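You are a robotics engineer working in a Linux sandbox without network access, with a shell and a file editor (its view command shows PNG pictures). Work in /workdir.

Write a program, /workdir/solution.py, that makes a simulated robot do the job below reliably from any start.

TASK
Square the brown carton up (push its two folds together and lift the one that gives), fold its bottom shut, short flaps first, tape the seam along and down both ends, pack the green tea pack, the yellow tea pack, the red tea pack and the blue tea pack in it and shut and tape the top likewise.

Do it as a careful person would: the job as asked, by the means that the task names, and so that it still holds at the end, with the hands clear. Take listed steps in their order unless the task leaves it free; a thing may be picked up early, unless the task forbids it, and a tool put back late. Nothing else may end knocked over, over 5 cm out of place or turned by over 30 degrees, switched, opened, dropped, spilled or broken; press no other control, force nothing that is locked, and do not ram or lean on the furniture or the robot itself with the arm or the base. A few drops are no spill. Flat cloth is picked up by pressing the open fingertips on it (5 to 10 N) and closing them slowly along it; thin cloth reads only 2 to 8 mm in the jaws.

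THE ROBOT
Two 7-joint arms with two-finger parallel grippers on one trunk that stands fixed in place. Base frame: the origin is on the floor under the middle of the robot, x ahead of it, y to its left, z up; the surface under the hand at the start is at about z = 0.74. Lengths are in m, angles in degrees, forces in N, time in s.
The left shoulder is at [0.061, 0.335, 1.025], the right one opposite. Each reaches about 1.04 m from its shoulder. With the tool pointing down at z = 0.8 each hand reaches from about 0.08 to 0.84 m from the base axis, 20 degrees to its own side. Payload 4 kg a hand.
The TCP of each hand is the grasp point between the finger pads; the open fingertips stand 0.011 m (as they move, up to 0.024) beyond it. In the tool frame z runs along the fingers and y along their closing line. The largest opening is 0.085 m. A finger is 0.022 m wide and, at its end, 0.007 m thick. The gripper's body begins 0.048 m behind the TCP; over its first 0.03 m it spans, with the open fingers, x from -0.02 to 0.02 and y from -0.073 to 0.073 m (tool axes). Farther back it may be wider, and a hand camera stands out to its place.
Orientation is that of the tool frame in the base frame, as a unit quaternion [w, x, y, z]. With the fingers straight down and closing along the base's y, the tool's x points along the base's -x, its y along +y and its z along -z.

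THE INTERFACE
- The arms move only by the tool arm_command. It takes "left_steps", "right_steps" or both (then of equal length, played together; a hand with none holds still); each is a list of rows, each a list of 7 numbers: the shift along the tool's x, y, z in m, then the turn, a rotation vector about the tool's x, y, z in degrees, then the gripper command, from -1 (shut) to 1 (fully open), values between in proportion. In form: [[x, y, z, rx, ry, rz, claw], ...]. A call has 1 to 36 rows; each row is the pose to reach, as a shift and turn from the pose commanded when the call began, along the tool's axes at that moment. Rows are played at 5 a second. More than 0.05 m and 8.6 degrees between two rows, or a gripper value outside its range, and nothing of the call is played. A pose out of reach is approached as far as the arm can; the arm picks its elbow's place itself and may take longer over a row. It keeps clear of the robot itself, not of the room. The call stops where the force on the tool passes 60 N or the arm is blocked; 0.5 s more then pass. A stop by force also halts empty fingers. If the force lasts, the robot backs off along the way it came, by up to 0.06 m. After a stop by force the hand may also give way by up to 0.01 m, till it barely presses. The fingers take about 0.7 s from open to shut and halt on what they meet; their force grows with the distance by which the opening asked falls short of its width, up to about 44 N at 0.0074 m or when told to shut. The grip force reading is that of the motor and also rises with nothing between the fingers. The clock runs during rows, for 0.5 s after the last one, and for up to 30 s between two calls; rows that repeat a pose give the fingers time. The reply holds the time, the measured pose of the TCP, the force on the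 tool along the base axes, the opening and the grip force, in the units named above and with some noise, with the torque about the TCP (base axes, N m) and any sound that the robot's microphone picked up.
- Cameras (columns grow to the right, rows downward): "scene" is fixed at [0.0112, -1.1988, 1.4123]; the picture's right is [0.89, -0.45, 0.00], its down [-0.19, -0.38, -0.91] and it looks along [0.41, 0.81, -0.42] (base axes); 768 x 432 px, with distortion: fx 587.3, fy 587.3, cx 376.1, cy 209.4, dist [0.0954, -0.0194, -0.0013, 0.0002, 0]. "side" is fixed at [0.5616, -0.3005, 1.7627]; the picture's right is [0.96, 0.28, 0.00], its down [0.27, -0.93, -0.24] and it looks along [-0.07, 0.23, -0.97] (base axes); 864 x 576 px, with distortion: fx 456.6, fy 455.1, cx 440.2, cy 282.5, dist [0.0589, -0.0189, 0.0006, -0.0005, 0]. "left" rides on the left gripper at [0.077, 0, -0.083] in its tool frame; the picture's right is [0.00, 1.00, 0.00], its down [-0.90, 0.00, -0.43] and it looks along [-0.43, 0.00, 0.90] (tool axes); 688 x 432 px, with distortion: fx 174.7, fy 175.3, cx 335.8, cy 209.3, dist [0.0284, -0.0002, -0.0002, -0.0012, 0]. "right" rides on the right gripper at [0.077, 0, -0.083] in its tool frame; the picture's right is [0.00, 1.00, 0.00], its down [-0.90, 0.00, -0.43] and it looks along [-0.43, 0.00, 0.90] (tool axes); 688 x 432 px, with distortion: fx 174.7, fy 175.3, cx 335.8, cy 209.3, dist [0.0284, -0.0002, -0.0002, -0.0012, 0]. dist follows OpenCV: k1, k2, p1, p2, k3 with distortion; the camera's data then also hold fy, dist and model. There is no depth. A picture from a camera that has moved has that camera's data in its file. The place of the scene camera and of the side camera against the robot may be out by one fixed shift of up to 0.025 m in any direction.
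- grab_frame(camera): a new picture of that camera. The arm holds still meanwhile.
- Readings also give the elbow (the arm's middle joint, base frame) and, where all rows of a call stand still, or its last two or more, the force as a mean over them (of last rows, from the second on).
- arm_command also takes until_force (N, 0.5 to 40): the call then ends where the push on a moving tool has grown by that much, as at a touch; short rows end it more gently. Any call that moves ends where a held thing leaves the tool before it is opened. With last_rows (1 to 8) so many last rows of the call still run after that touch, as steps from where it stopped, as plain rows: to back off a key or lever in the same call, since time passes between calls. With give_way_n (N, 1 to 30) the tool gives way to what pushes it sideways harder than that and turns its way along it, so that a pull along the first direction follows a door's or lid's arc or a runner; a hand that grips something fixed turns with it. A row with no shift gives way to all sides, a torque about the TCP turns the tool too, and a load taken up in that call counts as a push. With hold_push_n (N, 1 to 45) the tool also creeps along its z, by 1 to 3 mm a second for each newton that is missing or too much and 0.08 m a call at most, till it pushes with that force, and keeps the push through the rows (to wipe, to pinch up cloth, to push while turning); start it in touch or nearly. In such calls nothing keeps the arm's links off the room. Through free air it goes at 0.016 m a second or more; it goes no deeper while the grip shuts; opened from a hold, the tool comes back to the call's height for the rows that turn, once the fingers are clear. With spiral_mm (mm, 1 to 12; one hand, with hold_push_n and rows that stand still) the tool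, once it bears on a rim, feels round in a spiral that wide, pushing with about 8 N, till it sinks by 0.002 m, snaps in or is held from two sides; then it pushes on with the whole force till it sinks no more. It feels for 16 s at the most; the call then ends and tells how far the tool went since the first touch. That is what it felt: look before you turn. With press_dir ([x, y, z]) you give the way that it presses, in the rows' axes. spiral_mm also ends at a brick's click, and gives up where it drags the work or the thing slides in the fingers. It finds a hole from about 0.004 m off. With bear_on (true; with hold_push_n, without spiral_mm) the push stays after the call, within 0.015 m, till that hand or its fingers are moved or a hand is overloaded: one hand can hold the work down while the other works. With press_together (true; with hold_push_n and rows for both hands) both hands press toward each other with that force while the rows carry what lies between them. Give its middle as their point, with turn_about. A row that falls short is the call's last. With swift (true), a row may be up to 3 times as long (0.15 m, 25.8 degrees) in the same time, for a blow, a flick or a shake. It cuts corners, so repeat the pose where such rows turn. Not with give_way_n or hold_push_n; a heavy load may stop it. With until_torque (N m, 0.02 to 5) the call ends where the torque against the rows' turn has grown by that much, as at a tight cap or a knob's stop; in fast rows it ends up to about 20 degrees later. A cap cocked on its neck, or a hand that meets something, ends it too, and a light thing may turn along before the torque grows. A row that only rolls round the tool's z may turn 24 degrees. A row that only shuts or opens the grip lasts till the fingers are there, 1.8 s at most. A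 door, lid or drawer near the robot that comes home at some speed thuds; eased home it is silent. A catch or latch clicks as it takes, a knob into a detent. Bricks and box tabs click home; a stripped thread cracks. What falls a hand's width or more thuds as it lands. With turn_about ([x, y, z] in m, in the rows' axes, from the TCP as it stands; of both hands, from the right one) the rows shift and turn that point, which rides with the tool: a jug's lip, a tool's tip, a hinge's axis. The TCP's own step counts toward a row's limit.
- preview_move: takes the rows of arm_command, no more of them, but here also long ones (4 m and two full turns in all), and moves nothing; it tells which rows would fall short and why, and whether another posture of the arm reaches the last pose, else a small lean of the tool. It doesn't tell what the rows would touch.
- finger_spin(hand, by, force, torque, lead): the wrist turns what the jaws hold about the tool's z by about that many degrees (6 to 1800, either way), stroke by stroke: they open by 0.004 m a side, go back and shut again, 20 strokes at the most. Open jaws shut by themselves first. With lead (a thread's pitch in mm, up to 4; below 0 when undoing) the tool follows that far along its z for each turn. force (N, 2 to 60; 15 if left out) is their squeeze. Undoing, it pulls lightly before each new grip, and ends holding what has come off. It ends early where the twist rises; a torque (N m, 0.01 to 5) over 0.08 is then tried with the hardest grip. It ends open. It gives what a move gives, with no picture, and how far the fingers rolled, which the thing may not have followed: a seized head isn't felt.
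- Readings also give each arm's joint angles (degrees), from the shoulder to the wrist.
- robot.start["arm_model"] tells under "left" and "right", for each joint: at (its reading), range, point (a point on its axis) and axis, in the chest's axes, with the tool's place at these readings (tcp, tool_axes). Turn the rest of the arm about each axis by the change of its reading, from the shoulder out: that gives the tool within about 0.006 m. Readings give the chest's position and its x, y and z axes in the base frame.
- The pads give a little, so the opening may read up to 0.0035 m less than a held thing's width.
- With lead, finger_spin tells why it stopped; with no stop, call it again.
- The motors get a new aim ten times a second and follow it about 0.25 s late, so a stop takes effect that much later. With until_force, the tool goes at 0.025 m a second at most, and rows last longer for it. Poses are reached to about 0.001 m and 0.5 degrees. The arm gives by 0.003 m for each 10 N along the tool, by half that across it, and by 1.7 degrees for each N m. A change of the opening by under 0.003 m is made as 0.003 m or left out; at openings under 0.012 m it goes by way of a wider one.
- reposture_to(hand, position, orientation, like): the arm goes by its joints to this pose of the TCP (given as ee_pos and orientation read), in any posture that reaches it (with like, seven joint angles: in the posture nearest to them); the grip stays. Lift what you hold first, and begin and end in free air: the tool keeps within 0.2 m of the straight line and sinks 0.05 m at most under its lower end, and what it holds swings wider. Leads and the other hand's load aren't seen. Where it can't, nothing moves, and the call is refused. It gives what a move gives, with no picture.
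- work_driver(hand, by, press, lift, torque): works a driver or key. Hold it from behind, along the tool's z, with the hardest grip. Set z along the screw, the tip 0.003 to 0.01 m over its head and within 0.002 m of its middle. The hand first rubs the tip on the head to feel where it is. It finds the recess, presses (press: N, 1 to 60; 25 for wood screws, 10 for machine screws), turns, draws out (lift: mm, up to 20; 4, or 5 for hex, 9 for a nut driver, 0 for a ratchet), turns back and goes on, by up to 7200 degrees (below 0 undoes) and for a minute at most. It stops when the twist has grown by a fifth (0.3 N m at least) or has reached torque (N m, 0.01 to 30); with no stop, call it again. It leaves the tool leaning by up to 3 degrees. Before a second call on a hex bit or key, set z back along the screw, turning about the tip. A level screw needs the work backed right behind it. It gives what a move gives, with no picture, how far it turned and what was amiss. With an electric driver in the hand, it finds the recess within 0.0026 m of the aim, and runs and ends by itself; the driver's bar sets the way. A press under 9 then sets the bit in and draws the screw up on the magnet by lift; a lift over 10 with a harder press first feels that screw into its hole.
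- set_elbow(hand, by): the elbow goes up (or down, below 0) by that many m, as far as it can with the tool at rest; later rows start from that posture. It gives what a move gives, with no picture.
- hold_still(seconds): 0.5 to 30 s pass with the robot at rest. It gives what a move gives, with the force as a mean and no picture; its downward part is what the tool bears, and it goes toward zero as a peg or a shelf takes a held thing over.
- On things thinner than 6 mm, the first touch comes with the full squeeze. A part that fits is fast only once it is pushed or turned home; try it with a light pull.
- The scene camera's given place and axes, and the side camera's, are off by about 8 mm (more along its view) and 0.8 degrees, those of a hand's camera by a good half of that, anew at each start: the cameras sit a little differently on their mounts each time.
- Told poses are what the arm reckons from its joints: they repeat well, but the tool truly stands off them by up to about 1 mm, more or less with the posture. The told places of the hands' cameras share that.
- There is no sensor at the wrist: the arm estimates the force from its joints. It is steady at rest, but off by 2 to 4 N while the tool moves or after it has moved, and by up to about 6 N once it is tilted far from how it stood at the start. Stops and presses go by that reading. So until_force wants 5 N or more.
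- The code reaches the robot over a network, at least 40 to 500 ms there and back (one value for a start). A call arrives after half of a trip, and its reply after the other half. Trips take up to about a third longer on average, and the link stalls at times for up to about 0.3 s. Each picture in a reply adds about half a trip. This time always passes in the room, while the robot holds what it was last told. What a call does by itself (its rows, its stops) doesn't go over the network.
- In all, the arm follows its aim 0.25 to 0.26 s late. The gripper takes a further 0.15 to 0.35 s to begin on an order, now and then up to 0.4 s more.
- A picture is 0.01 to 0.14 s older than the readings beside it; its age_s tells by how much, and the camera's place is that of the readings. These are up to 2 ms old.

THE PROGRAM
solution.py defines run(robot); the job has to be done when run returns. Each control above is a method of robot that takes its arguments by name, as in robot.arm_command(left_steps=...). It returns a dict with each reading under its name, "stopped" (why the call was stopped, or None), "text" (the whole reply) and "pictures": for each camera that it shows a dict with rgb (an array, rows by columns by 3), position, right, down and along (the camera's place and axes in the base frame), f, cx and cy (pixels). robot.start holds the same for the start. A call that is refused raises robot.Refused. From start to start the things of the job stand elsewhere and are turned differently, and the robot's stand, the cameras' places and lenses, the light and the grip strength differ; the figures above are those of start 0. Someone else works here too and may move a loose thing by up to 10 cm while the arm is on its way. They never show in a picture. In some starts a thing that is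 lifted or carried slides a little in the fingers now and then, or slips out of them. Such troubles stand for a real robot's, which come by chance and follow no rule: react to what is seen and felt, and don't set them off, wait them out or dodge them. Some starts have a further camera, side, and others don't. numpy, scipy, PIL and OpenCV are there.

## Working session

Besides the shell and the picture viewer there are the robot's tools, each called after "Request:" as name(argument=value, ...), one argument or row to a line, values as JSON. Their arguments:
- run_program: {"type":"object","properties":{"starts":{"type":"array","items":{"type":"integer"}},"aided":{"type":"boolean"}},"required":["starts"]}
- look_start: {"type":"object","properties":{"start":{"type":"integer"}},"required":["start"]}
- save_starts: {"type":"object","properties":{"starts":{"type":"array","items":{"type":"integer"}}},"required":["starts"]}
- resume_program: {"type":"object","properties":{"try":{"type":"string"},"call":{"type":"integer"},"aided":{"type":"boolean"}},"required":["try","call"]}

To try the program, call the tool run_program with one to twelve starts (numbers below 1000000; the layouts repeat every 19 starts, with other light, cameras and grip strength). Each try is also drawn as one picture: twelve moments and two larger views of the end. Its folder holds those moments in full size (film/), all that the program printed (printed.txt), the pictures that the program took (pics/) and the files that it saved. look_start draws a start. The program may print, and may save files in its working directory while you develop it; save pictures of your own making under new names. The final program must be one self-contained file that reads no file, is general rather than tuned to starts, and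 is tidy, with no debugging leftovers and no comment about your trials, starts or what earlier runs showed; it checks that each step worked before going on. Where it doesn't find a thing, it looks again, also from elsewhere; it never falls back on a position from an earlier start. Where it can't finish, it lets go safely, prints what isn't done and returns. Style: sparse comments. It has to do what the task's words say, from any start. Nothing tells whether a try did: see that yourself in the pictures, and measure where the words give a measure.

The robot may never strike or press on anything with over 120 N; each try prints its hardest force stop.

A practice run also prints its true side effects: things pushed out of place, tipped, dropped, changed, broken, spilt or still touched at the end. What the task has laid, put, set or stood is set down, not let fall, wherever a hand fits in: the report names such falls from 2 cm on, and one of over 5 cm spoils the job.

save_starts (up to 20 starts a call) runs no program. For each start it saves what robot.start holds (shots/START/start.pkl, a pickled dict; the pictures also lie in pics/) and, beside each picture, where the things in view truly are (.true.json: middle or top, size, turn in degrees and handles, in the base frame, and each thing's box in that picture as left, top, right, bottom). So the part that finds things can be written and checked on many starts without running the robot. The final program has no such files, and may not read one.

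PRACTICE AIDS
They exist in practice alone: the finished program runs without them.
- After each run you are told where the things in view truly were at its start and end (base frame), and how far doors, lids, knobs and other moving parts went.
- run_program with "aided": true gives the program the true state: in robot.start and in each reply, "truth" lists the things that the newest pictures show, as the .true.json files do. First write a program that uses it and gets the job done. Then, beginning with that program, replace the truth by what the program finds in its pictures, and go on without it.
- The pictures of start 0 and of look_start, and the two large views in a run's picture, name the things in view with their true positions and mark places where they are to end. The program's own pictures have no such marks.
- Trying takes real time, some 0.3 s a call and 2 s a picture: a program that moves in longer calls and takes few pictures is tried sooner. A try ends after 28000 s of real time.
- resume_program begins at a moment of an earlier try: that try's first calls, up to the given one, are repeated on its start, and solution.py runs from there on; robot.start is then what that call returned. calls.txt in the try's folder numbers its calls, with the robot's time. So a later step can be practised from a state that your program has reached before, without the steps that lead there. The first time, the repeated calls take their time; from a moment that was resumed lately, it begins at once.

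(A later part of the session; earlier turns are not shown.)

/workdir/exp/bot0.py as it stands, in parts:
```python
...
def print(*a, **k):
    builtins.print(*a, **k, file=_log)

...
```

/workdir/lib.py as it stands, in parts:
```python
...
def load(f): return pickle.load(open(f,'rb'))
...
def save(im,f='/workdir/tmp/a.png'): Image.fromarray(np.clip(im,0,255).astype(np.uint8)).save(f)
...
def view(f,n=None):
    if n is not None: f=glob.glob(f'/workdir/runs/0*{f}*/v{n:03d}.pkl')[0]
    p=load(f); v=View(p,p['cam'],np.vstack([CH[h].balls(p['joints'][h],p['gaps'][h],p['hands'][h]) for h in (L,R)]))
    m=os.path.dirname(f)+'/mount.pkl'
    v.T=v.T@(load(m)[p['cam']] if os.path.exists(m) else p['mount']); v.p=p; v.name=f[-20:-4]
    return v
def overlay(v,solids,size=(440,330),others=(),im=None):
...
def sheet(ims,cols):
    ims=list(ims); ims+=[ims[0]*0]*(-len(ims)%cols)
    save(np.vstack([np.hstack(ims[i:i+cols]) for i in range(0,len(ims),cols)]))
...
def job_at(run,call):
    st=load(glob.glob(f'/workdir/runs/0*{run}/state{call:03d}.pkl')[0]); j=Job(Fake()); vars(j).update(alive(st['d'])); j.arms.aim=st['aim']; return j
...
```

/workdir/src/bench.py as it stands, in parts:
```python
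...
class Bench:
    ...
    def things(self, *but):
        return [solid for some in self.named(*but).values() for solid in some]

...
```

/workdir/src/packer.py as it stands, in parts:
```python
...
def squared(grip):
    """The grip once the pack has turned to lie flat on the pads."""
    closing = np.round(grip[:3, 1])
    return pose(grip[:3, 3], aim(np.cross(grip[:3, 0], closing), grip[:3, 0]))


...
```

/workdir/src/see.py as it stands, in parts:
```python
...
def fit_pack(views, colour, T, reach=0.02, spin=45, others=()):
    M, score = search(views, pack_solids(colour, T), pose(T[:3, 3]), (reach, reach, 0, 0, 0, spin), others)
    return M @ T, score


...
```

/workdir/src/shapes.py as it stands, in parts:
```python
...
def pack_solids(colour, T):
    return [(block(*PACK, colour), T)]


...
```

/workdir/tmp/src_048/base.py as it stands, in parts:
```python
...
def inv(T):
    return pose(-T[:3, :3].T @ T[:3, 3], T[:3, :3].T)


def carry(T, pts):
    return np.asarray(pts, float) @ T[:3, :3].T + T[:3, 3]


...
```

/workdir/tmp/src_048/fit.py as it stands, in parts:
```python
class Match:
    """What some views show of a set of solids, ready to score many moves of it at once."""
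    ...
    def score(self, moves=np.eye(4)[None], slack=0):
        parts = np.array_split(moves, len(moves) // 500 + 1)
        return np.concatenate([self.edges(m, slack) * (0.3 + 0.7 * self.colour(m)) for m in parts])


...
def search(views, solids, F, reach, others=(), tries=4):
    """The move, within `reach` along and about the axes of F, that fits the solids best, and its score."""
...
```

```bash
cd /workdir && ./nt 49_start20 | cut -c1-600; grep -n "drag" runs/049_start20/log.txt | head -12 | cut -c1-170; cat src/shapes.py | sed -n 1,100p; sed -n 1,45p src/kin.py
```

```text
;stow @174 cpu 1;pack green 0.51 err 0.4mm 0.0;BUMP drop at 9 of 17;!! stow the green tea pack slipped out of the fingers
stow @192 cpu 2;inside green 0.05;tilted green 0.06;sweep green 0.41;tilted green 0.41;FOUND green [ 0.529 -0.132  0.775] [1. 0. 0.]  err 1.6mm -0.0
stow @217 cpu 14;easiest right 30 of 84 cost 6.0 least 6.0;easiest right 0 of 8 cost 3.0 least 3.0;pack green 0.33 err 0.6mm -0.0;held pack green 0.49 [-16.4  -0.    6. ] [ -0.  -26.3   0. ]
stow @237 cpu 15;easiest right 30 of 84 cost 6.0 least 6.0;easiest right 0 of 8 cost 3.0 least 3.0;sweep green 0.30;!! stow the green tea pack has been moved
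stow @245 cpu 16;easiest right 19 of 84 cost 2.5 least 2.5;sweep green 0.32;pack green 0.31 err 0.2mm -0.0;held pack green 0.11 [-12.6  -0.    1.3] [-0.  0. -0.]
stow @266 cpu 19;pack green 0.54 err 1.1mm 0.0;held pack green 0.59 [-0.  -0.9  0.6] [0. 0. 0.];stowed 0.33 [-51.  32.  -5.] [36. 27. 40.] e 0.7mm 0.0
stow @290 cpu 21;pack yellow 0.43 err 0.5mm 0.0;BUMP drop at 4 of 9;!! stow the yellow tea pack slipped out of the fingers
stow @308 cpu 22;inside yellow 0.18;tilted yellow 0.18;sweep yellow 0.50;tilted yellow 0.50;FOUND yellow [ 0.5   -0.153  0.775] [1. 0. 0.]  err 1.3mm -0.0
stow @333 cpu 34;easiest right 18 of 84 cost 1.5 least 1.5;pack yellow 0.56 err 0.2mm -0.0;held pack yellow 0.45 [0. 0. 0.] [0. 0. 0.]
stow @355 cpu 36;pack yellow 0.61 err 0.8mm 0.0;held pack yellow 0.39 [0. 0. 0.] [0. 0. 0.];stowed 0.26 [49. 36. -5.] [35. 26. 40.] e 0.7mm 0.0
stow @377 cpu 38;pack red 0.51 err 1.0mm 0.0;BUMP drop at 6 of 9;!! stow the red tea pack slipped out of the fingers
stow @395 cpu 39;inside red 0.34;tilted red 0.34;FOUND red [ 0.46  -0.261  0.773] [0. 1. 0.] in err 0.9mm -0.0
stow @410 cpu 46;stowed 0.35 [-42. -23. -19.] [46. 42. 26.] e 0.9mm -0.0;easiest right 204 of 216 cost 5.6 least 5.6
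stow @415 cpu 46;inside red 0.33;tilted red 0.33;FOUND red [ 0.456 -0.256  0.773] [0. 1. 0.] in err 0.9mm -0.0
stow @430 cpu 53;stowed 0.34 [-44. -26. -19.] [46. 42. 26.] e 0.9mm -0.0;easiest right 204 of 216 cost 2.5 least 2.5
stow @435 cpu 53;inside red 0.35;tilted red 0.35;FOUND red [ 0.453 -0.253  0.773] [0. 1. 0.] in err 0.9mm -0.0
stow @450 cpu 61;stowed 0.36 [-44. -26. -19.] [46. 42. 26.] e 0.9mm -0.0;easiest right 204 of 216 cost 2.8 least 2.8
stow @455 cpu 61;inside red 0.36;tilted red 0.36;FOUND red [ 0.451 -0.252  0.773] [0. 1. 0.] in err 0.9mm -0.0
stow @468 cpu 68;stowed 0.37 [-44. -27. -19.] [45. 41. 26.] e 0.9mm -0.0;easiest right 204 of 216 cost 2.2 least 2.2
stow @473 cpu 68;inside red 0.35;tilted red 0.35;FOUND red [ 0.449 -0.25   0.773] [0. 1. 0.] in err 1.2mm -0.0
stow @486 cpu 75;stowed 0.36 [-44. -27. -19.] [45. 41. 26.] e 1.2mm -0.0;easiest right 204 of 216 cost 2.6 least 2.6
stow @491 cpu 75;inside red 0.37;tilted red 0.37;FOUND red [ 0.448 -0.249  0.773] [0. 1. 0.] in err 0.3mm -0.0
stow @504 cpu 82;stowed 0.37 [-44. -27. -19.] [45. 41. 26.] e 0.3mm -0.0;easiest right 204 of 216 cost 2.6 least 2.6
stow @509 cpu 83;inside red 0.36;tilted red 0.36;FOUND red [ 0.447 -0.248  0.773] [0. 1. 0.] in err 1.4mm -0.0;END ['packing the red tea pack', 'packing the blue tea pack', 'folding its top', 'taping its top'];
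207:412 [882] drag:10 R:F1,-1,0 g30.0 | 0.482 -0.303 y-94.2 w90.1 f[1 -1 1 0]
209:414 [886] drag:12 R:e2,-1,3 F4,-2,7 g30.4 | 0.479 -0.301 y-95.6 w90.1 f[1 0 1 0]
210:415 [888] drag:13 R:F0,-1,-2 g30.0 | 0.479 -0.301 y-95.6 w90.1 f[1 -1 1 0]
227:432 [931] drag:10 R:F0,0,0 g30.0 | 0.479 -0.301 y-95.6 w90.1 f[1 -1 1 0]
229:434 [935] drag:12 R:e2,-2,3 F4,-3,9 g30.4 | 0.476 -0.299 y-96.1 w90.1 f[1 0 1 0]
230:435 [936] drag:13 R:F2,-2,-1 g30.0 | 0.476 -0.299 y-96.1 w90.1 f[1 -1 1 0]
247:452 [982] drag:10 R:F2,-1,-1 g30.0 | 0.476 -0.299 y-96.1 w90.1 f[1 -1 1 0]
249:454 [986] drag:12 R:e2,-1,3 F2,-3,7 g30.0 | 0.475 -0.298 y-96.3 w90.1 f[-0 0 1 0]
250:455 [987] drag:13 R:F2,0,0 g30.0 | 0.475 -0.298 y-96.3 w90.1 f[-0 -1 1 0]
265:470 [1016] drag:10 R:F1,0,-2 g30.4 | 0.475 -0.298 y-96.3 w90.1 f[-0 -1 1 0]
267:472 [1020] drag:12 R:e2,-2,3 F4,-5,10 g30.4 | 0.472 -0.296 y-96.6 w90.1 f[-0 0 1 0]
268:473 [1021] drag:13 R:F2,-1,-1 g30.4 | 0.472 -0.296 y-96.6 w90.1 f[-0 -1 1 0]


# Middle and spread of the hue, and the least saturation.
HUES = {"green": (115, 45, 0.28), "yellow": (47, 11, 0.58), "red": (4, 13, 0.42), "blue": (222, 25, 0.2),
        "brown": (32, 16, 0.15)}


class Prism:
    """A convex solid about its middle, with points along its edges and on its faces."""

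    def __init__(self, outline, height, hue):
        n = len(outline)
        low, high = (np.column_stack([outline, np.full(n, z * height / 2)]) for z in (-1, 1))
        normals = np.array([unit(np.cross(low[i] - low[i - 1], Z)) for i in range(n)] + [-Z, Z])
        self.planes = np.column_stack([normals, -(normals * np.vstack([low, low[0], high[0]])).sum(1)])
        rows = []
        for i in range(n):
            for a, b, faces, rounded in ((low[i - 1], low[i], (i, n), 0), (high[i - 1], high[i], (i, n + 1), 0),
                                         (low[i], high[i], (i, (i + 1) % n), n > 8)):
                count = round(np.linalg.norm(b - a) / 0.0075)
                rows += [(*(a + (b - a) * (k + 0.5) / count), *unit(b - a), *faces, rounded) for k in range(count)]
        if hue:
            for face, ring in enumerate([np.array([low[i - 1], low[i], high[i], high[i - 1]]) for i in range(n)] + [low, high]):
                if np.linalg.norm(np.diff(ring, axis=0), axis=1).min() > 0.005:
                    spots = np.vstack([ring, (ring + np.roll(ring, 1, 0)) / 2])[::1 + 2 * (n > 8)]
                    rows += [(*(0.3 * ring.mean(0) + 0.7 * p), 0, 0, 0, face, face, 0) for p in spots]
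        rows = np.array(rows)
        self.points, self.ways, self.faces, self.rounded = rows[:, :3], rows[:, 3:6], rows[:, 6:8].astype(int), rows[:, 8] > 0
        self.corners, self.hue = np.vstack([low, high]), hue

    def facing(self, eye):
        front = (self.planes @ np.append(eye, 1) > 0)[self.faces]
        return front.any(1) & ~(front.all(1) & self.rounded)

    def hides(self, eye, pts):
        start = pts @ self.planes[:, :3].T + self.planes[:, 3] - 0.0002
        rate = (eye - pts) @ self.planes[:, :3].T + 1e-12
        t = -start / rate
        return np.where(rate < 0, t, 0).max(1) < np.where(rate > 0, t, 1).min(1)


@functools.cache
def block(x, y, z, hue=None):
    return Prism(np.array([(-x, -y), (x, -y), (x, y), (-x, y)]) / 2, z, hue)


@functools.cache
def drum(radius, height, hue=None):
    return Prism([(radius * cosd(a), radius * sind(a)) for a in range(0, 360, 15 if radius > 0.02 else 30)], height, hue)


def box_solids(box):
    solids, F = [], box.frame()
    along, out = vec(cosd(box.wall), sind(box.wall), 0), vec(sind(box.wall), -cosd(box.wall), 0)
    for i, angle in enumerate(box.flaps):
        k, s = i // 2, (-1, 1)[i % 2]
        middle = s * (WIDE * along + CARD * Y if k else LONG * X + CARD * out) / 2
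        W = F @ level(*middle, bearing(s * (Y if k else out)))
        solids.append((block(CARD, (WIDE, LONG)[k], 2 * HINGE[k], "brown"), W))
        for end, a in ((W, angle), (W @ pose(rot=np.diag((1, -1, -1))), 90 * box.sealed)):
            solids.append((block(CARD, (WIDE, LONG)[k] - SLOT, FLAP, "brown"),
                           end @ pose(HINGE[k] * Z, turn(Y, -a)) @ pose(FLAP / 2 * Z)))
    return solids


def gun_solids(T):
    return [(shape, T @ pose(p)) for shape, p in (
        (block(0.128, 0.02, 0.028, "red"), (-0.229, 0.031, 0)),
        (drum(0.054, 0.047), (-0.105, 0.0595, 0)),
        (drum(0.0375, 0.049, "red"), (-0.105, 0.0595, 0)),
        (drum(ROLLER, 0.051), (0, 0, 0)))]


def pack_solids(colour, T):
    return [(block(*PACK, colour), T)]


def clearance(balls, solids):
    return min((((carry(inv(T), balls[:, :3]) @ shape.planes[:, :3].T + shape.planes[:, 3]).max(1) - balls[:, 3]).min()
                for shape, T in solids), default=1)


def seen(view, solids, others=()):
    """Of each solid, which of its points the view shows."""
    eye = view.T[:3, 3]
    shown = np.concatenate([shape.facing(carry(inv(T), eye)) for shape, T in solids])
    pts = np.vstack([carry(T, shape.points) for shape, T in solids])
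    shown[shown] = view.shows(pts[shown])
    owner = np.repeat(np.arange(len(solids)), [len(shape.points) for shape, _ in solids])
    for i, (shape, T) in enumerate((*solids, *others)):
        k = shown & (owner != i)
        shown[k] = ~shape.hides(carry(inv(T), eye), carry(inv(T), pts[k]))
    return shown


def tip(gap):
    """How far the fingertips stand beyond the TCP."""
    return float(np.interp(gap, (0, 0.02, 0.05, 0.075, OPEN), (0.024, 0.0238, 0.0205, 0.0144, 0.011)))


def hand_balls(T, gap):
    """The hand as balls, its camera first: rows of x, y, z and radius."""
    fingers = [(0, s * y, z, r) for s in (1, -1) for y, z, r in (
        (gap / 2 + 0.003, tip(gap) - 0.008, 0.014), (gap / 2 + 0.008, tip(gap) - 0.03, 0.018),
        (gap / 4 + 0.031, -0.042, 0.023), (0.03, -0.062, 0.025))]
    body = [(0, 0, -0.08, 0.035)] + [(0, 0, z, 0.045) for z in np.arange(-0.12, -0.32, -0.045)]
    balls = np.array([(0.083, 0, -0.095, 0.022)] + fingers + body)
    return np.column_stack([carry(T, balls[:, :3]), balls[:, 3]])


def skew(a):
    return np.array([[0, -a[2], a[1]], [a[2], 0, -a[0]], [-a[1], a[0], 0]])


class Chain:
    """Kinematics of one arm, from the model that the robot gives."""

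    def __init__(self, model, chest):
        self.zero = np.radians(model["at"])
        self.low, self.high = np.radians(np.array(model["range"])).T
        self.points = carry(chest, model["point"])
        self.axes = np.array([unit(chest[:3, :3] @ a) for a in model["axis"]])
        self.k = np.array([skew(a) for a in self.axes])
        self.kk = self.k @ self.k
        axes = Rot.from_matrix(np.array(model["tool_axes"]).T).as_matrix()
        self.tool = chest @ pose(model["tcp"], axes)

    def forward(self, q):
        d = q - self.zero
        steps = np.eye(3) + np.sin(d)[:, None, None] * self.k + (1 - np.cos(d))[:, None, None] * self.kk
        rot, off = np.eye(3), np.zeros(3)
        points, axes = np.empty((7, 3)), np.empty((7, 3))
        for i in range(7):
            points[i], axes[i] = rot @ self.points[i] + off, rot @ self.axes[i]
            rot = rot @ steps[i]
            off = points[i] - rot @ self.points[i]
        return pose(off, rot) @ self.tool, points, axes
```

```bash
cd /workdir && cat lib.py | head -70; ./lg 49_start20 217 266 150; cat src/fit.py
```

```text
import glob, os, pickle, json
for _f in ['base','kin','arms','box','cam','shapes','fit','eyes','room','see','bench','folder','taper','packer','job']:
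    if os.path.exists(f'/workdir/src/{_f}.py'): exec(compile(open(f'/workdir/src/{_f}.py').read(),f'/workdir/src/{_f}.py','exec'))
np.set_printoptions(precision=4, suppress=True, linewidth=170)
from PIL import Image, ImageDraw
def load(f): return pickle.load(open(f,'rb'))
def plane(v,F,x0,x1,y0,y1,res):
    xs=np.arange(x0,x1,res); ys=np.arange(y1,y0,-res)
    g=np.stack([*np.meshgrid(xs,ys),np.zeros((len(ys),len(xs)))],-1)
    return v.sample(carry(F,g))
def grid(im,x0,x1,y0,y1,res,step=0.01):
    im=im.copy()
    for x in np.arange(np.ceil(x0/step),x1/step):
        for y in np.arange(np.ceil(y0/step),y1/step):
            big=(x%5==0 and y%5==0)
            cv2.circle(im,(int(round((x*step-x0)/res)),int(round((y1-y*step)/res))),2 if big else 1,(0,255,255) if big else (255,255,255),-1)
            if big: cv2.putText(im,f'{x*step*1000:.0f},{y*step*1000:.0f}',(int((x*step-x0)/res)+3,int((y1-y*step)/res)-3),0,0.35,(0,255,255))
    return im
def save(im,f='/workdir/tmp/a.png'): Image.fromarray(np.clip(im,0,255).astype(np.uint8)).save(f)
_d=load('/workdir/shots/0/start.pkl')
CH={h:Chain(_d['arm_model'][h],pose(_d['chest position'])) for h in (L,R)}
Q0={h:np.radians(_d[h+'_joint angles']) for h in (L,R)}
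def sind(a): return math.sin(math.radians(a))
def cosd(a): return math.cos(math.radians(a))
def tool_at(point, rot, local): return pose(np.array(point) - rot @ np.array(local), rot)
def bestq(h,path):
    best=(-1,None)
    for q in CH[h].postures(path[0],Q0[h]):
        if CH[h].margin(q)<=best[0]: continue
        e,m=CH[h].follow(path,q)
        if m>best[0]: best=(m,q)
    return best
def leaning(to, deg, cam=1):
    to = unit(to)
    return turn(np.cross(Z, to), deg) @ aim(-Z, -cam * to)
def gun_at(p, way, lean):
    side = np.cross(-Z, -way)
    return pose(p, turn(np.cross(Z, way), lean) @ np.column_stack([-Z, -way, side]))
HAND0=np.array([(0,s*.045,0,.012) for s in (1,-1)]+[(0,s*.053,-.045,.021) for s in (1,-1)]+[(0,s*.035,-.07,.022) for s in (1,-1)]+[(.06,s*.028,-.16,.025) for s in (1,-1)]+[(0,0,-.075,.03),(0,0,-.11,.042),(0,0,-.15,.042),(0,0,-.19,.04),(0,0,-.23,.04),(0,0,-.27,.045),(0,0,-.31,.055),(.083,0,-.097,.022),(-.045,0,-.115,.027)])
GUN=np.array([(-.275,.031,0,.028),(-.23,.031,0,.025),(-.185,.031,0,.025),(-.1,.057,0,.058),(-.04,.01,0,.03),(0,0,0,.027)])
def put(T,S): return np.column_stack([carry(T,S[:,:3]),S[:,3]])
def balls(h,q):
    T,p,a=CH[h].forward(q)
    t=np.linspace(0,1,6)[1:-1,None]
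    arm=np.vstack([np.c_[p[1]+(p[3]-p[1])*t,[.05]*4],np.c_[p[3]+(p[5]-p[3])*t,[.045]*4],[[*p[1],.07],[*p[3],.07],[*p[0],.05]]])
    return np.vstack([put(T,HAND0),arm])
def gapof(A,B):
    return (np.linalg.norm(A[:,None,:3]-B[None,:,:3],axis=2)-A[:,None,3]-B[None,:,3]).min()
def track(h,path,q):
    out=[]
    for T in path:
        q,m=CH[h].solve(T,q,8)
        if m>1e-3: return None
        out.append(q)
    return out
def stretch(h,T):
    return np.linalg.norm(T[:3,3]-0.31*T[:3,2]-CH[h].points[1])
def ends(f,res=0.0005):
    v=view(f); p=v.p; B=Box(**p['guess']).frame(); s=1 if carry(inv(B),v.T[:3,3])[0]>0 else -1
    F=B@pose((s*0.1035,0,0),np.column_stack([s*Y,Z,s*X]))
    return plane(v,F,-.085,.085,-.06,.07,res)

_w=open('/workdir/dev/wrap.py').read()
exec(_w[_w.index('def true_box'):_w.index('class Spy')]); exec(_w[_w.index('def true_gun'):_w.index('class Aided')])
def view(f,n=None):
    if n is not None: f=glob.glob(f'/workdir/runs/0*{f}*/v{n:03d}.pkl')[0]
    p=load(f); v=View(p,p['cam'],np.vstack([CH[h].balls(p['joints'][h],p['gaps'][h],p['hands'][h]) for h in (L,R)]))
    m=os.path.dirname(f)+'/mount.pkl'
    v.T=v.T@(load(m)[p['cam']] if os.path.exists(m) else p['mount']); v.p=p; v.name=f[-20:-4]
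    return v
218 park:2 L:F-1,0,0 g84.7 | 0.485 -0.290 y-97.5 w90.1 f[1 -0 1 -0]
219 carrying:9 R:F2,-1,0 g66.9 
220 descend:3 R:F2,0,0 g66.9 
~ pack green 0.33 err 0.6mm -0.0
223 descend:3 R:F2,0,1 g66.9 | 0.485 -0.290 y-97.5 w90.1 f[1 0 1 -0]
224 descend:3 R:F1,-1,0 g66.9 
225 carrying:14 R:F1,-1,1 g51.3 s11 
226 carrying:16 R:F1,-1,1 g50.9 s22 
229 bring:14 R:F0,-1,-2 g50.9 | 0.485 -0.290 y-97.5 w90.1 f[1 -0 1 -0]
230 bring:15 R:F2,-1,-1 g50.9 
~ held pack green 0.49 [-16.4  -0.    6. ] [ -0.  -26.3   0. ]
233 set_down:2 R:F0,1,-1 g50.9 | 0.485 -0.293 y-96.8 w90.1 f[2 -0 1 -0]
234 set_down:4 R:F1,0,-2 g50.9 | 0.485 -0.297 y-95.8 w90.1 f[2 0 1 -0]
235 set_down:5 R:F1,0,0 g64.2 s0 
236 set_down:6 R:F2,-1,-2 g64.2 | 0.483 -0.300 y-94.8 w90.1 f[2 -0 1 -0]
237 bring:19 R:F2,-1,-2 g64.2 
== 13 stow call 237 cpu 15
~ easiest right 30 of 84 cost 6.0 least 6.0
~ easiest right 0 of 8 cost 3.0 least 3.0
238 park:2 L:F0,0,0 g84.7 
239 carrying:9 R:F0,-1,0 g67.3 
240 descend:3 R:F1,-1,0 g67.3 
~ sweep green 0.30
!! stow the green tea pack has been moved
243 let_go:4 L:F-1,-1,0 g84.7 s0 R:F1,-1,0 g85.1 s0 
244 let_go:5 L:F-1,-1,0 g84.7 R:F1,0,0 g85.1 
245 let_go:7 L:F-1,0,0 g84.7 R:F0,-1,0 g85.1 
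== 14 stow call 245 cpu 16
~ easiest right 19 of 84 cost 2.5 least 2.5
246 park:2 L:F-1,-1,0 g84.7 
247 carrying:9 R:F2,-1,-1 g85.1 
248 carrying:9 reposture_to R:F1,-1,0 g85.1 [ -2  29 -59  72  25  90  37]->[  49   35  -23   69 -128 -103   30] 
249 carrying:9 R:F0,-1,2 g67.3 
250 descend:3 R:F1,0,1 g67.3 | 0.483 -0.300 y-94.8 w90.1 f[2 0 1 -0]
~ sweep green 0.32
~ pack green 0.31 err 0.2mm -0.0
253 descend:3 R:F0,0,1 g67.3 
254 descend:3 R:F0,-1,2 g67.3 
255 carrying:14 R:e0,0,2 F0,0,4 g54.7 s22 
258 bring:14 R:F0,-1,-1 g51.3 | 0.483 -0.300 y-94.8 w90.1 f[2 -0 1 -0]
259 bring:15 R:F1,0,-1 g51.3 
~ held pack green 0.11 [-12.6  -0.    1.3] [-0.  0. -0.]
262 set_down:2 R:F0,0,0 g51.3 | 0.483 -0.300 y-94.8 w90.1 f[2 0 1 -0]
263 set_down:4 R:e0,0,7 F1,0,1 g51.3 >stop6r touch
264 set_down:5 R:F1,-1,1 g65.0 s0 
265 set_down:6 R:F2,-2,0 g65.0 m5 | 0.483 -0.300 y-94.8 w90.1 f[2 -0 1 -0]
266 bring:19 R:F1,-1,1 g65.0 
== 15 stow call 266 cpu 19


class Match:
    """What some views show of a set of solids, ready to score many moves of it at once."""

    def __init__(self, views, solids, others=(), most=4000):
        pts = np.vstack([carry(T, shape.points) for shape, T in solids])
        pts = np.column_stack([pts, np.ones(len(pts))]).astype(np.float32)
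        ways = np.vstack([shape.ways @ T[:3, :3].T for shape, T in solids]).astype(np.float32)
        hues = np.concatenate([np.where(shape.ways.any(1), "", shape.hue or "") for shape, _ in solids])
        shown = np.array([seen(view, solids, others) for view in views])
        self.count = int((shown & (hues == "")).sum())
        shown &= np.random.default_rng(0).random(shown.shape) * shown.sum() < most
        self.lines = [(view, pts[k].T, ways[k].T) for view, k in zip(views, shown & (hues == "")) if k.any()]
        self.faces = [(view, pts[k].T, hue) for hue in set(hues) - {""}
                      for view, k in zip(views, shown & (hues == hue)) if k.any()]

    def edges(self, moves, slack):
        found = [np.zeros((len(moves), 5), np.uint8)]
        for view, pts, ways in self.lines:
            M = (view.matrix() @ moves).astype(np.float32)
            q, d = M @ pts, M[:, :, :3] @ ways
            u, v = q[:, 0] / q[:, 2], q[:, 1] / q[:, 2]
            slope = np.arctan2(d[:, 1] - v * d[:, 2], d[:, 0] - u * d[:, 2])
            plane = np.rint(slope * (View.BINS / math.pi)).astype(np.int32) % View.BINS
            found.append(pick(view.edges(slack), u, v + plane * view.size[1]) * (v > 0) * (v < view.size[1] - 1))
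        return np.hstack(found).mean(1) / 255

    def colour(self, moves):
        found = [np.zeros((len(moves), 1))]
        for view, pts, hue in self.faces:
            q = (view.matrix() @ moves).astype(np.float32) @ pts
            found.append(pick(view.hue(hue), q[:, 0] / q[:, 2], q[:, 1] / q[:, 2]))
        return np.hstack(found).mean(1)

    def score(self, moves=np.eye(4)[None], slack=0):
        parts = np.array_split(moves, len(moves) // 500 + 1)
        return np.concatenate([self.edges(m, slack) * (0.3 + 0.7 * self.colour(m)) for m in parts])


def moves_about(F, steps):
    """Moves in the base frame, from rows of shifts and rotation vectors in the frame F."""
    moves = np.tile(np.eye(4), (len(steps), 1, 1))
    moves[:, :3, :3], moves[:, :3, 3] = Rot.from_rotvec(steps[:, 3:], degrees=True).as_matrix(), steps[:, :3]
    return F @ moves @ inv(F)


def lattice(reach, step):
    counts = np.ceil(np.asarray(reach) / step - 1e-6)
    axes = [np.arange(-n, n + 1) * s for n, s in zip(counts, step)]
    return np.stack(np.meshgrid(*axes, indexing="ij"), -1).reshape(-1, len(axes))


def moved(M, solids):
    return [(shape, M @ T) for shape, T in solids]


def search(views, solids, F, reach, others=(), tries=4):
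    """The move, within `reach` along and about the axes of F, that fits the solids best, and its score."""
    radius = max(np.linalg.norm(carry(inv(F) @ T, shape.corners), axis=1).max() for shape, T in solids)
    size = np.clip(0.022 * min(math.dist(v.T[:3, 3], F[:3, 3]) for v in views), 0.003, 0.008)
    step = np.repeat((size, math.degrees(size / (0.8 * radius))), 3)
    grid, around = lattice(reach, step), lattice(step * (vec(*reach) > 0), step)

    def climb(match, at, stages):
        for slack, scale in stages:
            near = at + scale * around
            scores = match.score(moves_about(F, near), slack)
            at = near[scores.argmax()]
        return scores.max(), at

    scores = Match(views, solids, others, 300).score(moves_about(F, grid), 3)
    match, peaks = Match(views, solids, others, 900), []
    for _ in range(tries):
        at = grid[scores.argmax()]
        scores[(np.abs(grid - at) < 1.5 * step).all(1)] = 0
        peaks.append(climb(match, at, ((2, 0.6), (1, 0.4), (1, 0.3), (0, 0.2), (0, 0.2))))
    first = moves_about(F, max(peaks, key=lambda p: p[0])[1][None])[0]
    F = first @ F
    score, at = climb(Match(views, moved(first, solids), others), np.zeros(6), [(0, s) for s in (0.2, 0.1, 0.1, 0.05, 0.03)])
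    return moves_about(F, at[None])[0] @ first, score
```

```bash
cd /workdir && sed -n 70,120p lib.py | cut -c1-200; ls runs/049_start20/ | grep v2 | tr '\n' ' '; cat > tmp/t.py <<'E'
from lib import *
ims=[load(f'/workdir/runs/049_start20/v{n}.pkl')['rgb'][60:380,150:530] for n in (228,232,257,261)]
save(np.vstack([np.hstack(ims[:2]),np.hstack(ims[2:])]))
for n in (228,232,257,261):
    p=load(f'/workdir/runs/049_start20/v{n}.pkl'); T=p['hands'][R]
    print(n,[(t['name'],(1000*carry(inv(T),t['centre'])).round(1),t.get('tilt')) for t in p['truth'] if 'green' in t['name']], T[:3,2].round(2))
E
./py tmp/t.py
```

```text
    return v
def overlay(v,solids,size=(440,330),others=(),im=None):
    pts=np.vstack([carry(T,s.points) for s,T in solids]); e=np.vstack([s.ways for s,T in solids]).any(1)
    px=v.pixels(pts[seen(v,solids,others)&e])
    if not len(px): return cv2.resize(v.rgb,size)
    lo,hi=px.min(0)-10,px.max(0)+10; k=min(np.array(size)/(hi-lo)); o=np.array(size)/2-k*(lo+hi)/2
    out=cv2.warpAffine(np.uint8(255*(v.rgb/255)**.75) if im is None else im,np.array([[k,0,o[0]],[0,k,o[1]]]),size,flags=cv2.INTER_CUBIC)
    for q in px*k+o: cv2.circle(out,tuple(np.round(q).astype(int)),1,(0,255,255),-1)
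    cv2.putText(out,v.name,(2,10),0,.35,(255,255,0))
    return out
def sheet(ims,cols):
    ims=list(ims); ims+=[ims[0]*0]*(-len(ims)%cols)
    save(np.vstack([np.hstack(ims[i:i+cols]) for i in range(0,len(ims),cols)]))
def views(d,step=None):
    fs=sorted(glob.glob(f'/workdir/runs/0*{d}/v*.pkl'))
    return [view(f) for f in fs if step is None or load(f)['step'].split()[0] in str(step).split(',')]

exec(_w[_w.index('def plain'):_w.index('def freeze')])
class Fake:
    Refused=KeyError
    start=_d
def job_at(run,call):
    st=load(glob.glob(f'/workdir/runs/0*{run}/state{call:03d}.pkl')[0]); j=Job(Fake()); vars(j).update(alive(st['d'])); j.arms.aim=st['aim']; return j
def states(run): return sorted(int(f[-7:-4]) for f in glob.glob(f'/workdir/runs/0*{run}/state*.pkl'))
def views_between(run,a,b): return [view(f) for f in sorted(glob.glob(f'/workdir/runs/0*{run}/v*.pkl')) if a<int(f[-7:-4])<=b]
def jobs():
    for s,d in sorted(load('/workdir/tmp/jobs.pkl').items()):
        j=Job(Fake()); vars(j).update(alive(d)); yield s,j
v202.pkl v205.pkl v208.pkl v209.pkl v212.pkl v213.pkl v216.pkl v217.pkl v222.pkl v228.pkl v232.pkl v242.pkl v252.pkl v257.pkl v261.pkl v273.pkl v279.pkl v283.pkl v290.pkl v295.pkl 228 [] [-0. -0. -1.]
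232 [] [-0. -0. -1.]
257 [] [ 0.23 -0.68 -0.69]
261 [] [ 0.5  -0.5  -0.71]
```

View /workdir/tmp/a.png

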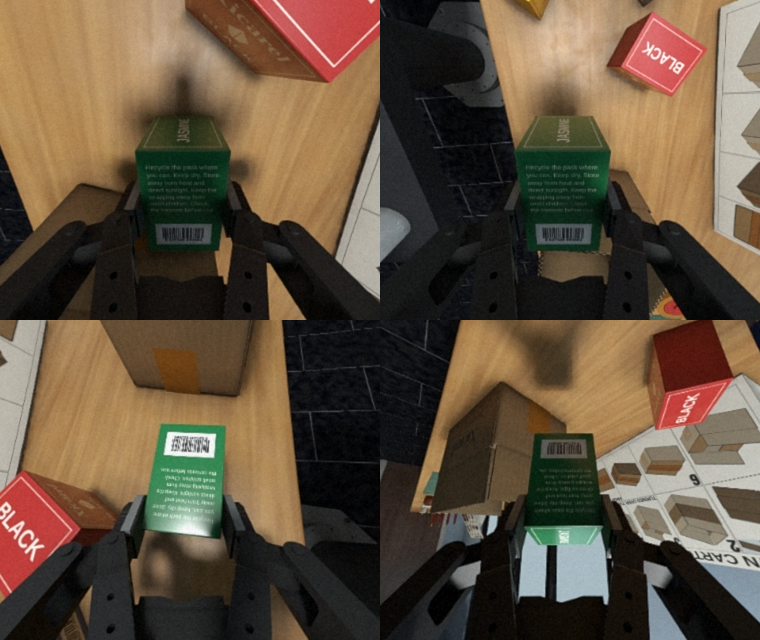

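```bash
cd /workdir && cat src/cam.py src/eyes.py; cat > tmp/t.py <<'E'
from lib import *
ims=[]
for st,n0,a,b in ((217,222,228,232),(245,252,257,261)):
    j=job_at('49_start20',st)
    v0,va,vb=[view('49_start20',n) for n in (n0,a,b)]
    F,s=fit_pack([v0],'green',j.packs['green'],0.015,15,j.things('green'))
    tool=va.p['hands'][R]; grip=squared(inv(F)@tool); held=tool@inv(grip)
    M,s=search([va],pack_solids('green',held),tool,(0.005,0.003,0.005,0,0,0))
    sits=inv(tool)@M@held; t2=vb.p['hands'][R]
    print(s,Match([va],pack_solids('green',held)).score()[0],1000*(inv(tool)@M@tool)[:3,3],Match([vb],pack_solids('green',t2@sits)).score()[0])
    ims+=[overlay(va,pack_solids('green',M@held),(300,330)),overlay(vb,pack_solids('green',t2@sits),(300,330))]
    for reach in ((0.004, 0, 0.02, 0, 0, 0), (0.02, 0, 0.02, 0, 30, 0)):
        M,s=search([vb],pack_solids('green',t2@sits),t2,reach); print(s)
    ims+=[overlay(vb,pack_solids('green',M@t2@sits),(300,330))]
sheet(ims,3)
E
./py tmp/t.py
```

```text
class View:
    """One picture, freed of its distortion, with its camera."""

    BINS = 12

    def __init__(self, pic, hand, arms=np.zeros((0, 4))):
        self.K = np.array([[pic["f"], 0, pic["cx"]], [0, pic.get("fy", pic["f"]), pic["cy"]], [0, 0, 1]])
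        rgb = np.asarray(pic["rgb"], np.uint8)
        self.size = np.array(rgb.shape[1::-1])
        maps = cv2.initUndistortRectifyMap(self.K, vec(*pic.get("dist", [0] * 5)), None, self.K, self.size, cv2.CV_32F)
        self.rgb = cv2.remap(rgb, *maps, cv2.INTER_CUBIC, borderMode=cv2.BORDER_REPLICATE)
        self.valid = cv2.remap(np.ones(rgb.shape[:2], np.float32), *maps, cv2.INTER_LINEAR)
        axes = np.column_stack([pic["right"], pic["down"], pic["along"]])
        self.T = pose(pic["position"], Rot.from_matrix(axes).as_matrix())
        self.hand, self.arms, self.maps = hand, arms, {}

    def matrix(self):
        return self.K @ inv(self.T)[:3]

    def pixels(self, pts):
        q = carry(self.matrix(), pts)
        return np.where(q[..., 2:] > 0.01, q[..., :2] / np.maximum(q[..., 2:], 0.01), -99)

    def sample(self, pts, image=None):
        return pick(self.rgb if image is None else image, *np.moveaxis(self.pixels(pts), -1, 0))

    def shows(self, pts):
        """Which points are in the picture and not behind an arm."""
        rays, balls = pts - self.T[:3, 3], self.arms[:, :3] - self.T[:3, 3]
        far = np.linalg.norm(rays, axis=-1, keepdims=True)
        along = (rays / far) @ balls.T
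        hidden = (along > 0) & (along < far) & ((balls ** 2).sum(1) - along ** 2 < self.arms[:, 3] ** 2)
        return (self.sample(pts, self.valid) > 0.99) & ~hidden.any(-1)

    def edges(self, slack):
        """How much each pixel looks like an edge, for each direction, stacked into one tall picture."""
        if slack not in self.maps:
            if slack:
                self.maps[slack] = cv2.dilate(self.edges(0), cv2.getStructuringElement(cv2.MORPH_ELLIPSE, (2 * slack + 1,) * 2))
                return self.maps[slack]
            light = np.log(cv2.GaussianBlur(self.rgb.astype(np.float32), (0, 0), 0.6) + 14)
            tint = cv2.GaussianBlur(light - light.mean(2, keepdims=True), (0, 0), 0.7)
            layers = np.dstack([light.mean(2), 1.5 * tint])
            gx, gy = (cv2.Scharr(layers, -1, i, 1 - i) / 32 for i in (1, 0))
            xx, xy, yy = (gx * gx).sum(2), (gx * gy).sum(2), (gy * gy).sum(2)
            power = xx + yy + 1e-9
            peak = np.sqrt(power / (0.5 * power + 0.5 * cv2.dilate(power, np.ones((5, 5))) + 0.02 ** 2)) ** 3
            planes = []
            for a in np.arange(self.BINS) * 180 / self.BINS:
                share = (xx * sind(a) ** 2 - xy * sind(2 * a) + yy * cosd(a) ** 2) / power
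                planes.append(np.uint8(255 * peak * np.clip(4 * share - 3, 0, 1) + 0.5))
            self.maps[0] = np.vstack(planes)
        return self.maps[slack]

    def hue(self, name):
        """How well each pixel has that colour."""
        if name not in self.maps:
            h, s, v = cv2.split(cv2.cvtColor(cv2.GaussianBlur(self.rgb.astype(np.float32), (0, 0), 0.8) + 2, cv2.COLOR_RGB2HSV))
            middle, spread, pale = HUES[name]
            self.maps[name] = (np.clip(3 - 2 * np.abs(wrap(h - middle)) / spread, 0, 1)
                               * np.clip((s - pale) / 0.1, 0, 1) * np.clip((v - 10) / 10, 0, 1))
        return self.maps[name]


def pick(image, u, v):
    u2, v2 = (np.atleast_2d(np.asarray(a, np.float32)) for a in (u, v))
    if not u2.size:
        return np.zeros(np.shape(u) + image.shape[2:])
    return cv2.remap(image, u2, v2, cv2.INTER_LINEAR).reshape(np.shape(u) + image.shape[2:])


def table_grid(step, height=0.0):
    xs, ys = np.meshgrid(np.arange(0.05, 1.0, step), np.arange(-1.0, 0.5, step), indexing="ij")
    return np.dstack([xs, ys, np.full(xs.shape, TABLE + height)])


def features(view, step=0.0015):
    """Rays, in the camera's frame, to marks that are found in the view as seen from straight above."""
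    grid = table_grid(step)
    grey = np.uint8(255 * (cv2.cvtColor(view.sample(grid), cv2.COLOR_RGB2GRAY) / 255) ** 0.7)
    usable = (view.sample(grid, view.valid) > 0.99) & (np.linalg.norm(grid - view.T[:3, 3], axis=2) < 0.9)
    mask = cv2.erode(np.uint8(usable), np.ones((15, 15), np.uint8))
    marks, codes = cv2.SIFT_create(2500, contrastThreshold=0.008).detectAndCompute(grey, mask)
    return [unit(carry(inv(view.T), grid[0, 0] + step * vec(m.pt[1] - 0.25, m.pt[0] - 0.25, 0))) for m in marks], codes


class Eyes:
    """The two hand cameras."""

    def __init__(self, robot, arms):
        self.robot, self.arms = robot, arms
        self.mount = {L: np.eye(4), R: np.eye(4)}

    def look(self, *hands):
        self.arms.wait(0.5)
        arms = np.vstack([self.arms.balls(h) for h in (L, R)])
        views = [View(self.robot.grab_frame(camera=h)["pictures"][h], h, arms) for h in hands or (L, R)]
        for view in views:
            view.T = view.T @ self.mount[view.hand]
        return views

    def calibrate(self, views):
        """Finds how the cameras sit on their mounts, by making the rays to like marks meet."""
        found = [(i, *features(view)) for i, view in enumerate(views)]
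        pairs = [(i, j, a[m.queryIdx], b[m.trainIdx])
                 for (i, a, p), (j, b, q) in itertools.combinations([f for f in found if len(f[1]) > 2], 2)
                 for m, second in cv2.BFMatcher().knnMatch(p, q, k=2) if m.distance < 0.75 * second.distance]
        if len(pairs) < 100:
            return
        first, second, rays_a, rays_b = map(np.array, zip(*pairs))

        def mounts(p):
            return dict(zip((L, R), moves_about(np.eye(4), p.reshape(2, 6) * np.repeat((0.004, 0.4), 3))))

        def misses(p):
            mount = mounts(p)
            T = np.array([view.T @ mount[view.hand] for view in views])
            a, b = (np.einsum("nij,nj->ni", T[k, :3, :3], rays) for k, rays in ((first, rays_a), (second, rays_b)))
            base, n = T[second, :3, 3] - T[first, :3, 3], np.cross(a, b)
            sine = np.linalg.norm(n, axis=1) + 1e-9
            s, t = ((np.cross(base, ray) * n).sum(1) / sine ** 2 for ray in (b, a))
            return views[0].K[0, 0] * (base * n).sum(1) / sine / np.hypot(s, t), (np.minimum(s, t) > 0.15) & (sine > 0.1)

        p = np.zeros(12)
        for limit in (6, 1.5, 0.7):
            miss, sound = misses(p)
            keep = sound & (np.abs(miss) < limit)
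            p = optimize.least_squares(lambda x, k: np.r_[misses(x)[0][k], 0.2 * x], p, args=(keep,),
                                       loss="cauchy", f_scale=limit / 4).x
        change = mounts(p)
        self.mount = {h: self.mount[h] @ change[h] for h in change}
        for view in views:
            view.T = view.T @ change[view.hand]
0.2993430105804946 0.23150420085800924 [-0.9   0.45  1.95] 0.3307810812990622
0.3526552665491961
0.5020946749182893
0.16285714285714287 0.09847266153809885 [0.3  7.59 1.05] 0.008732859672587209
0.15119004872715996
0.22281523539095505
```

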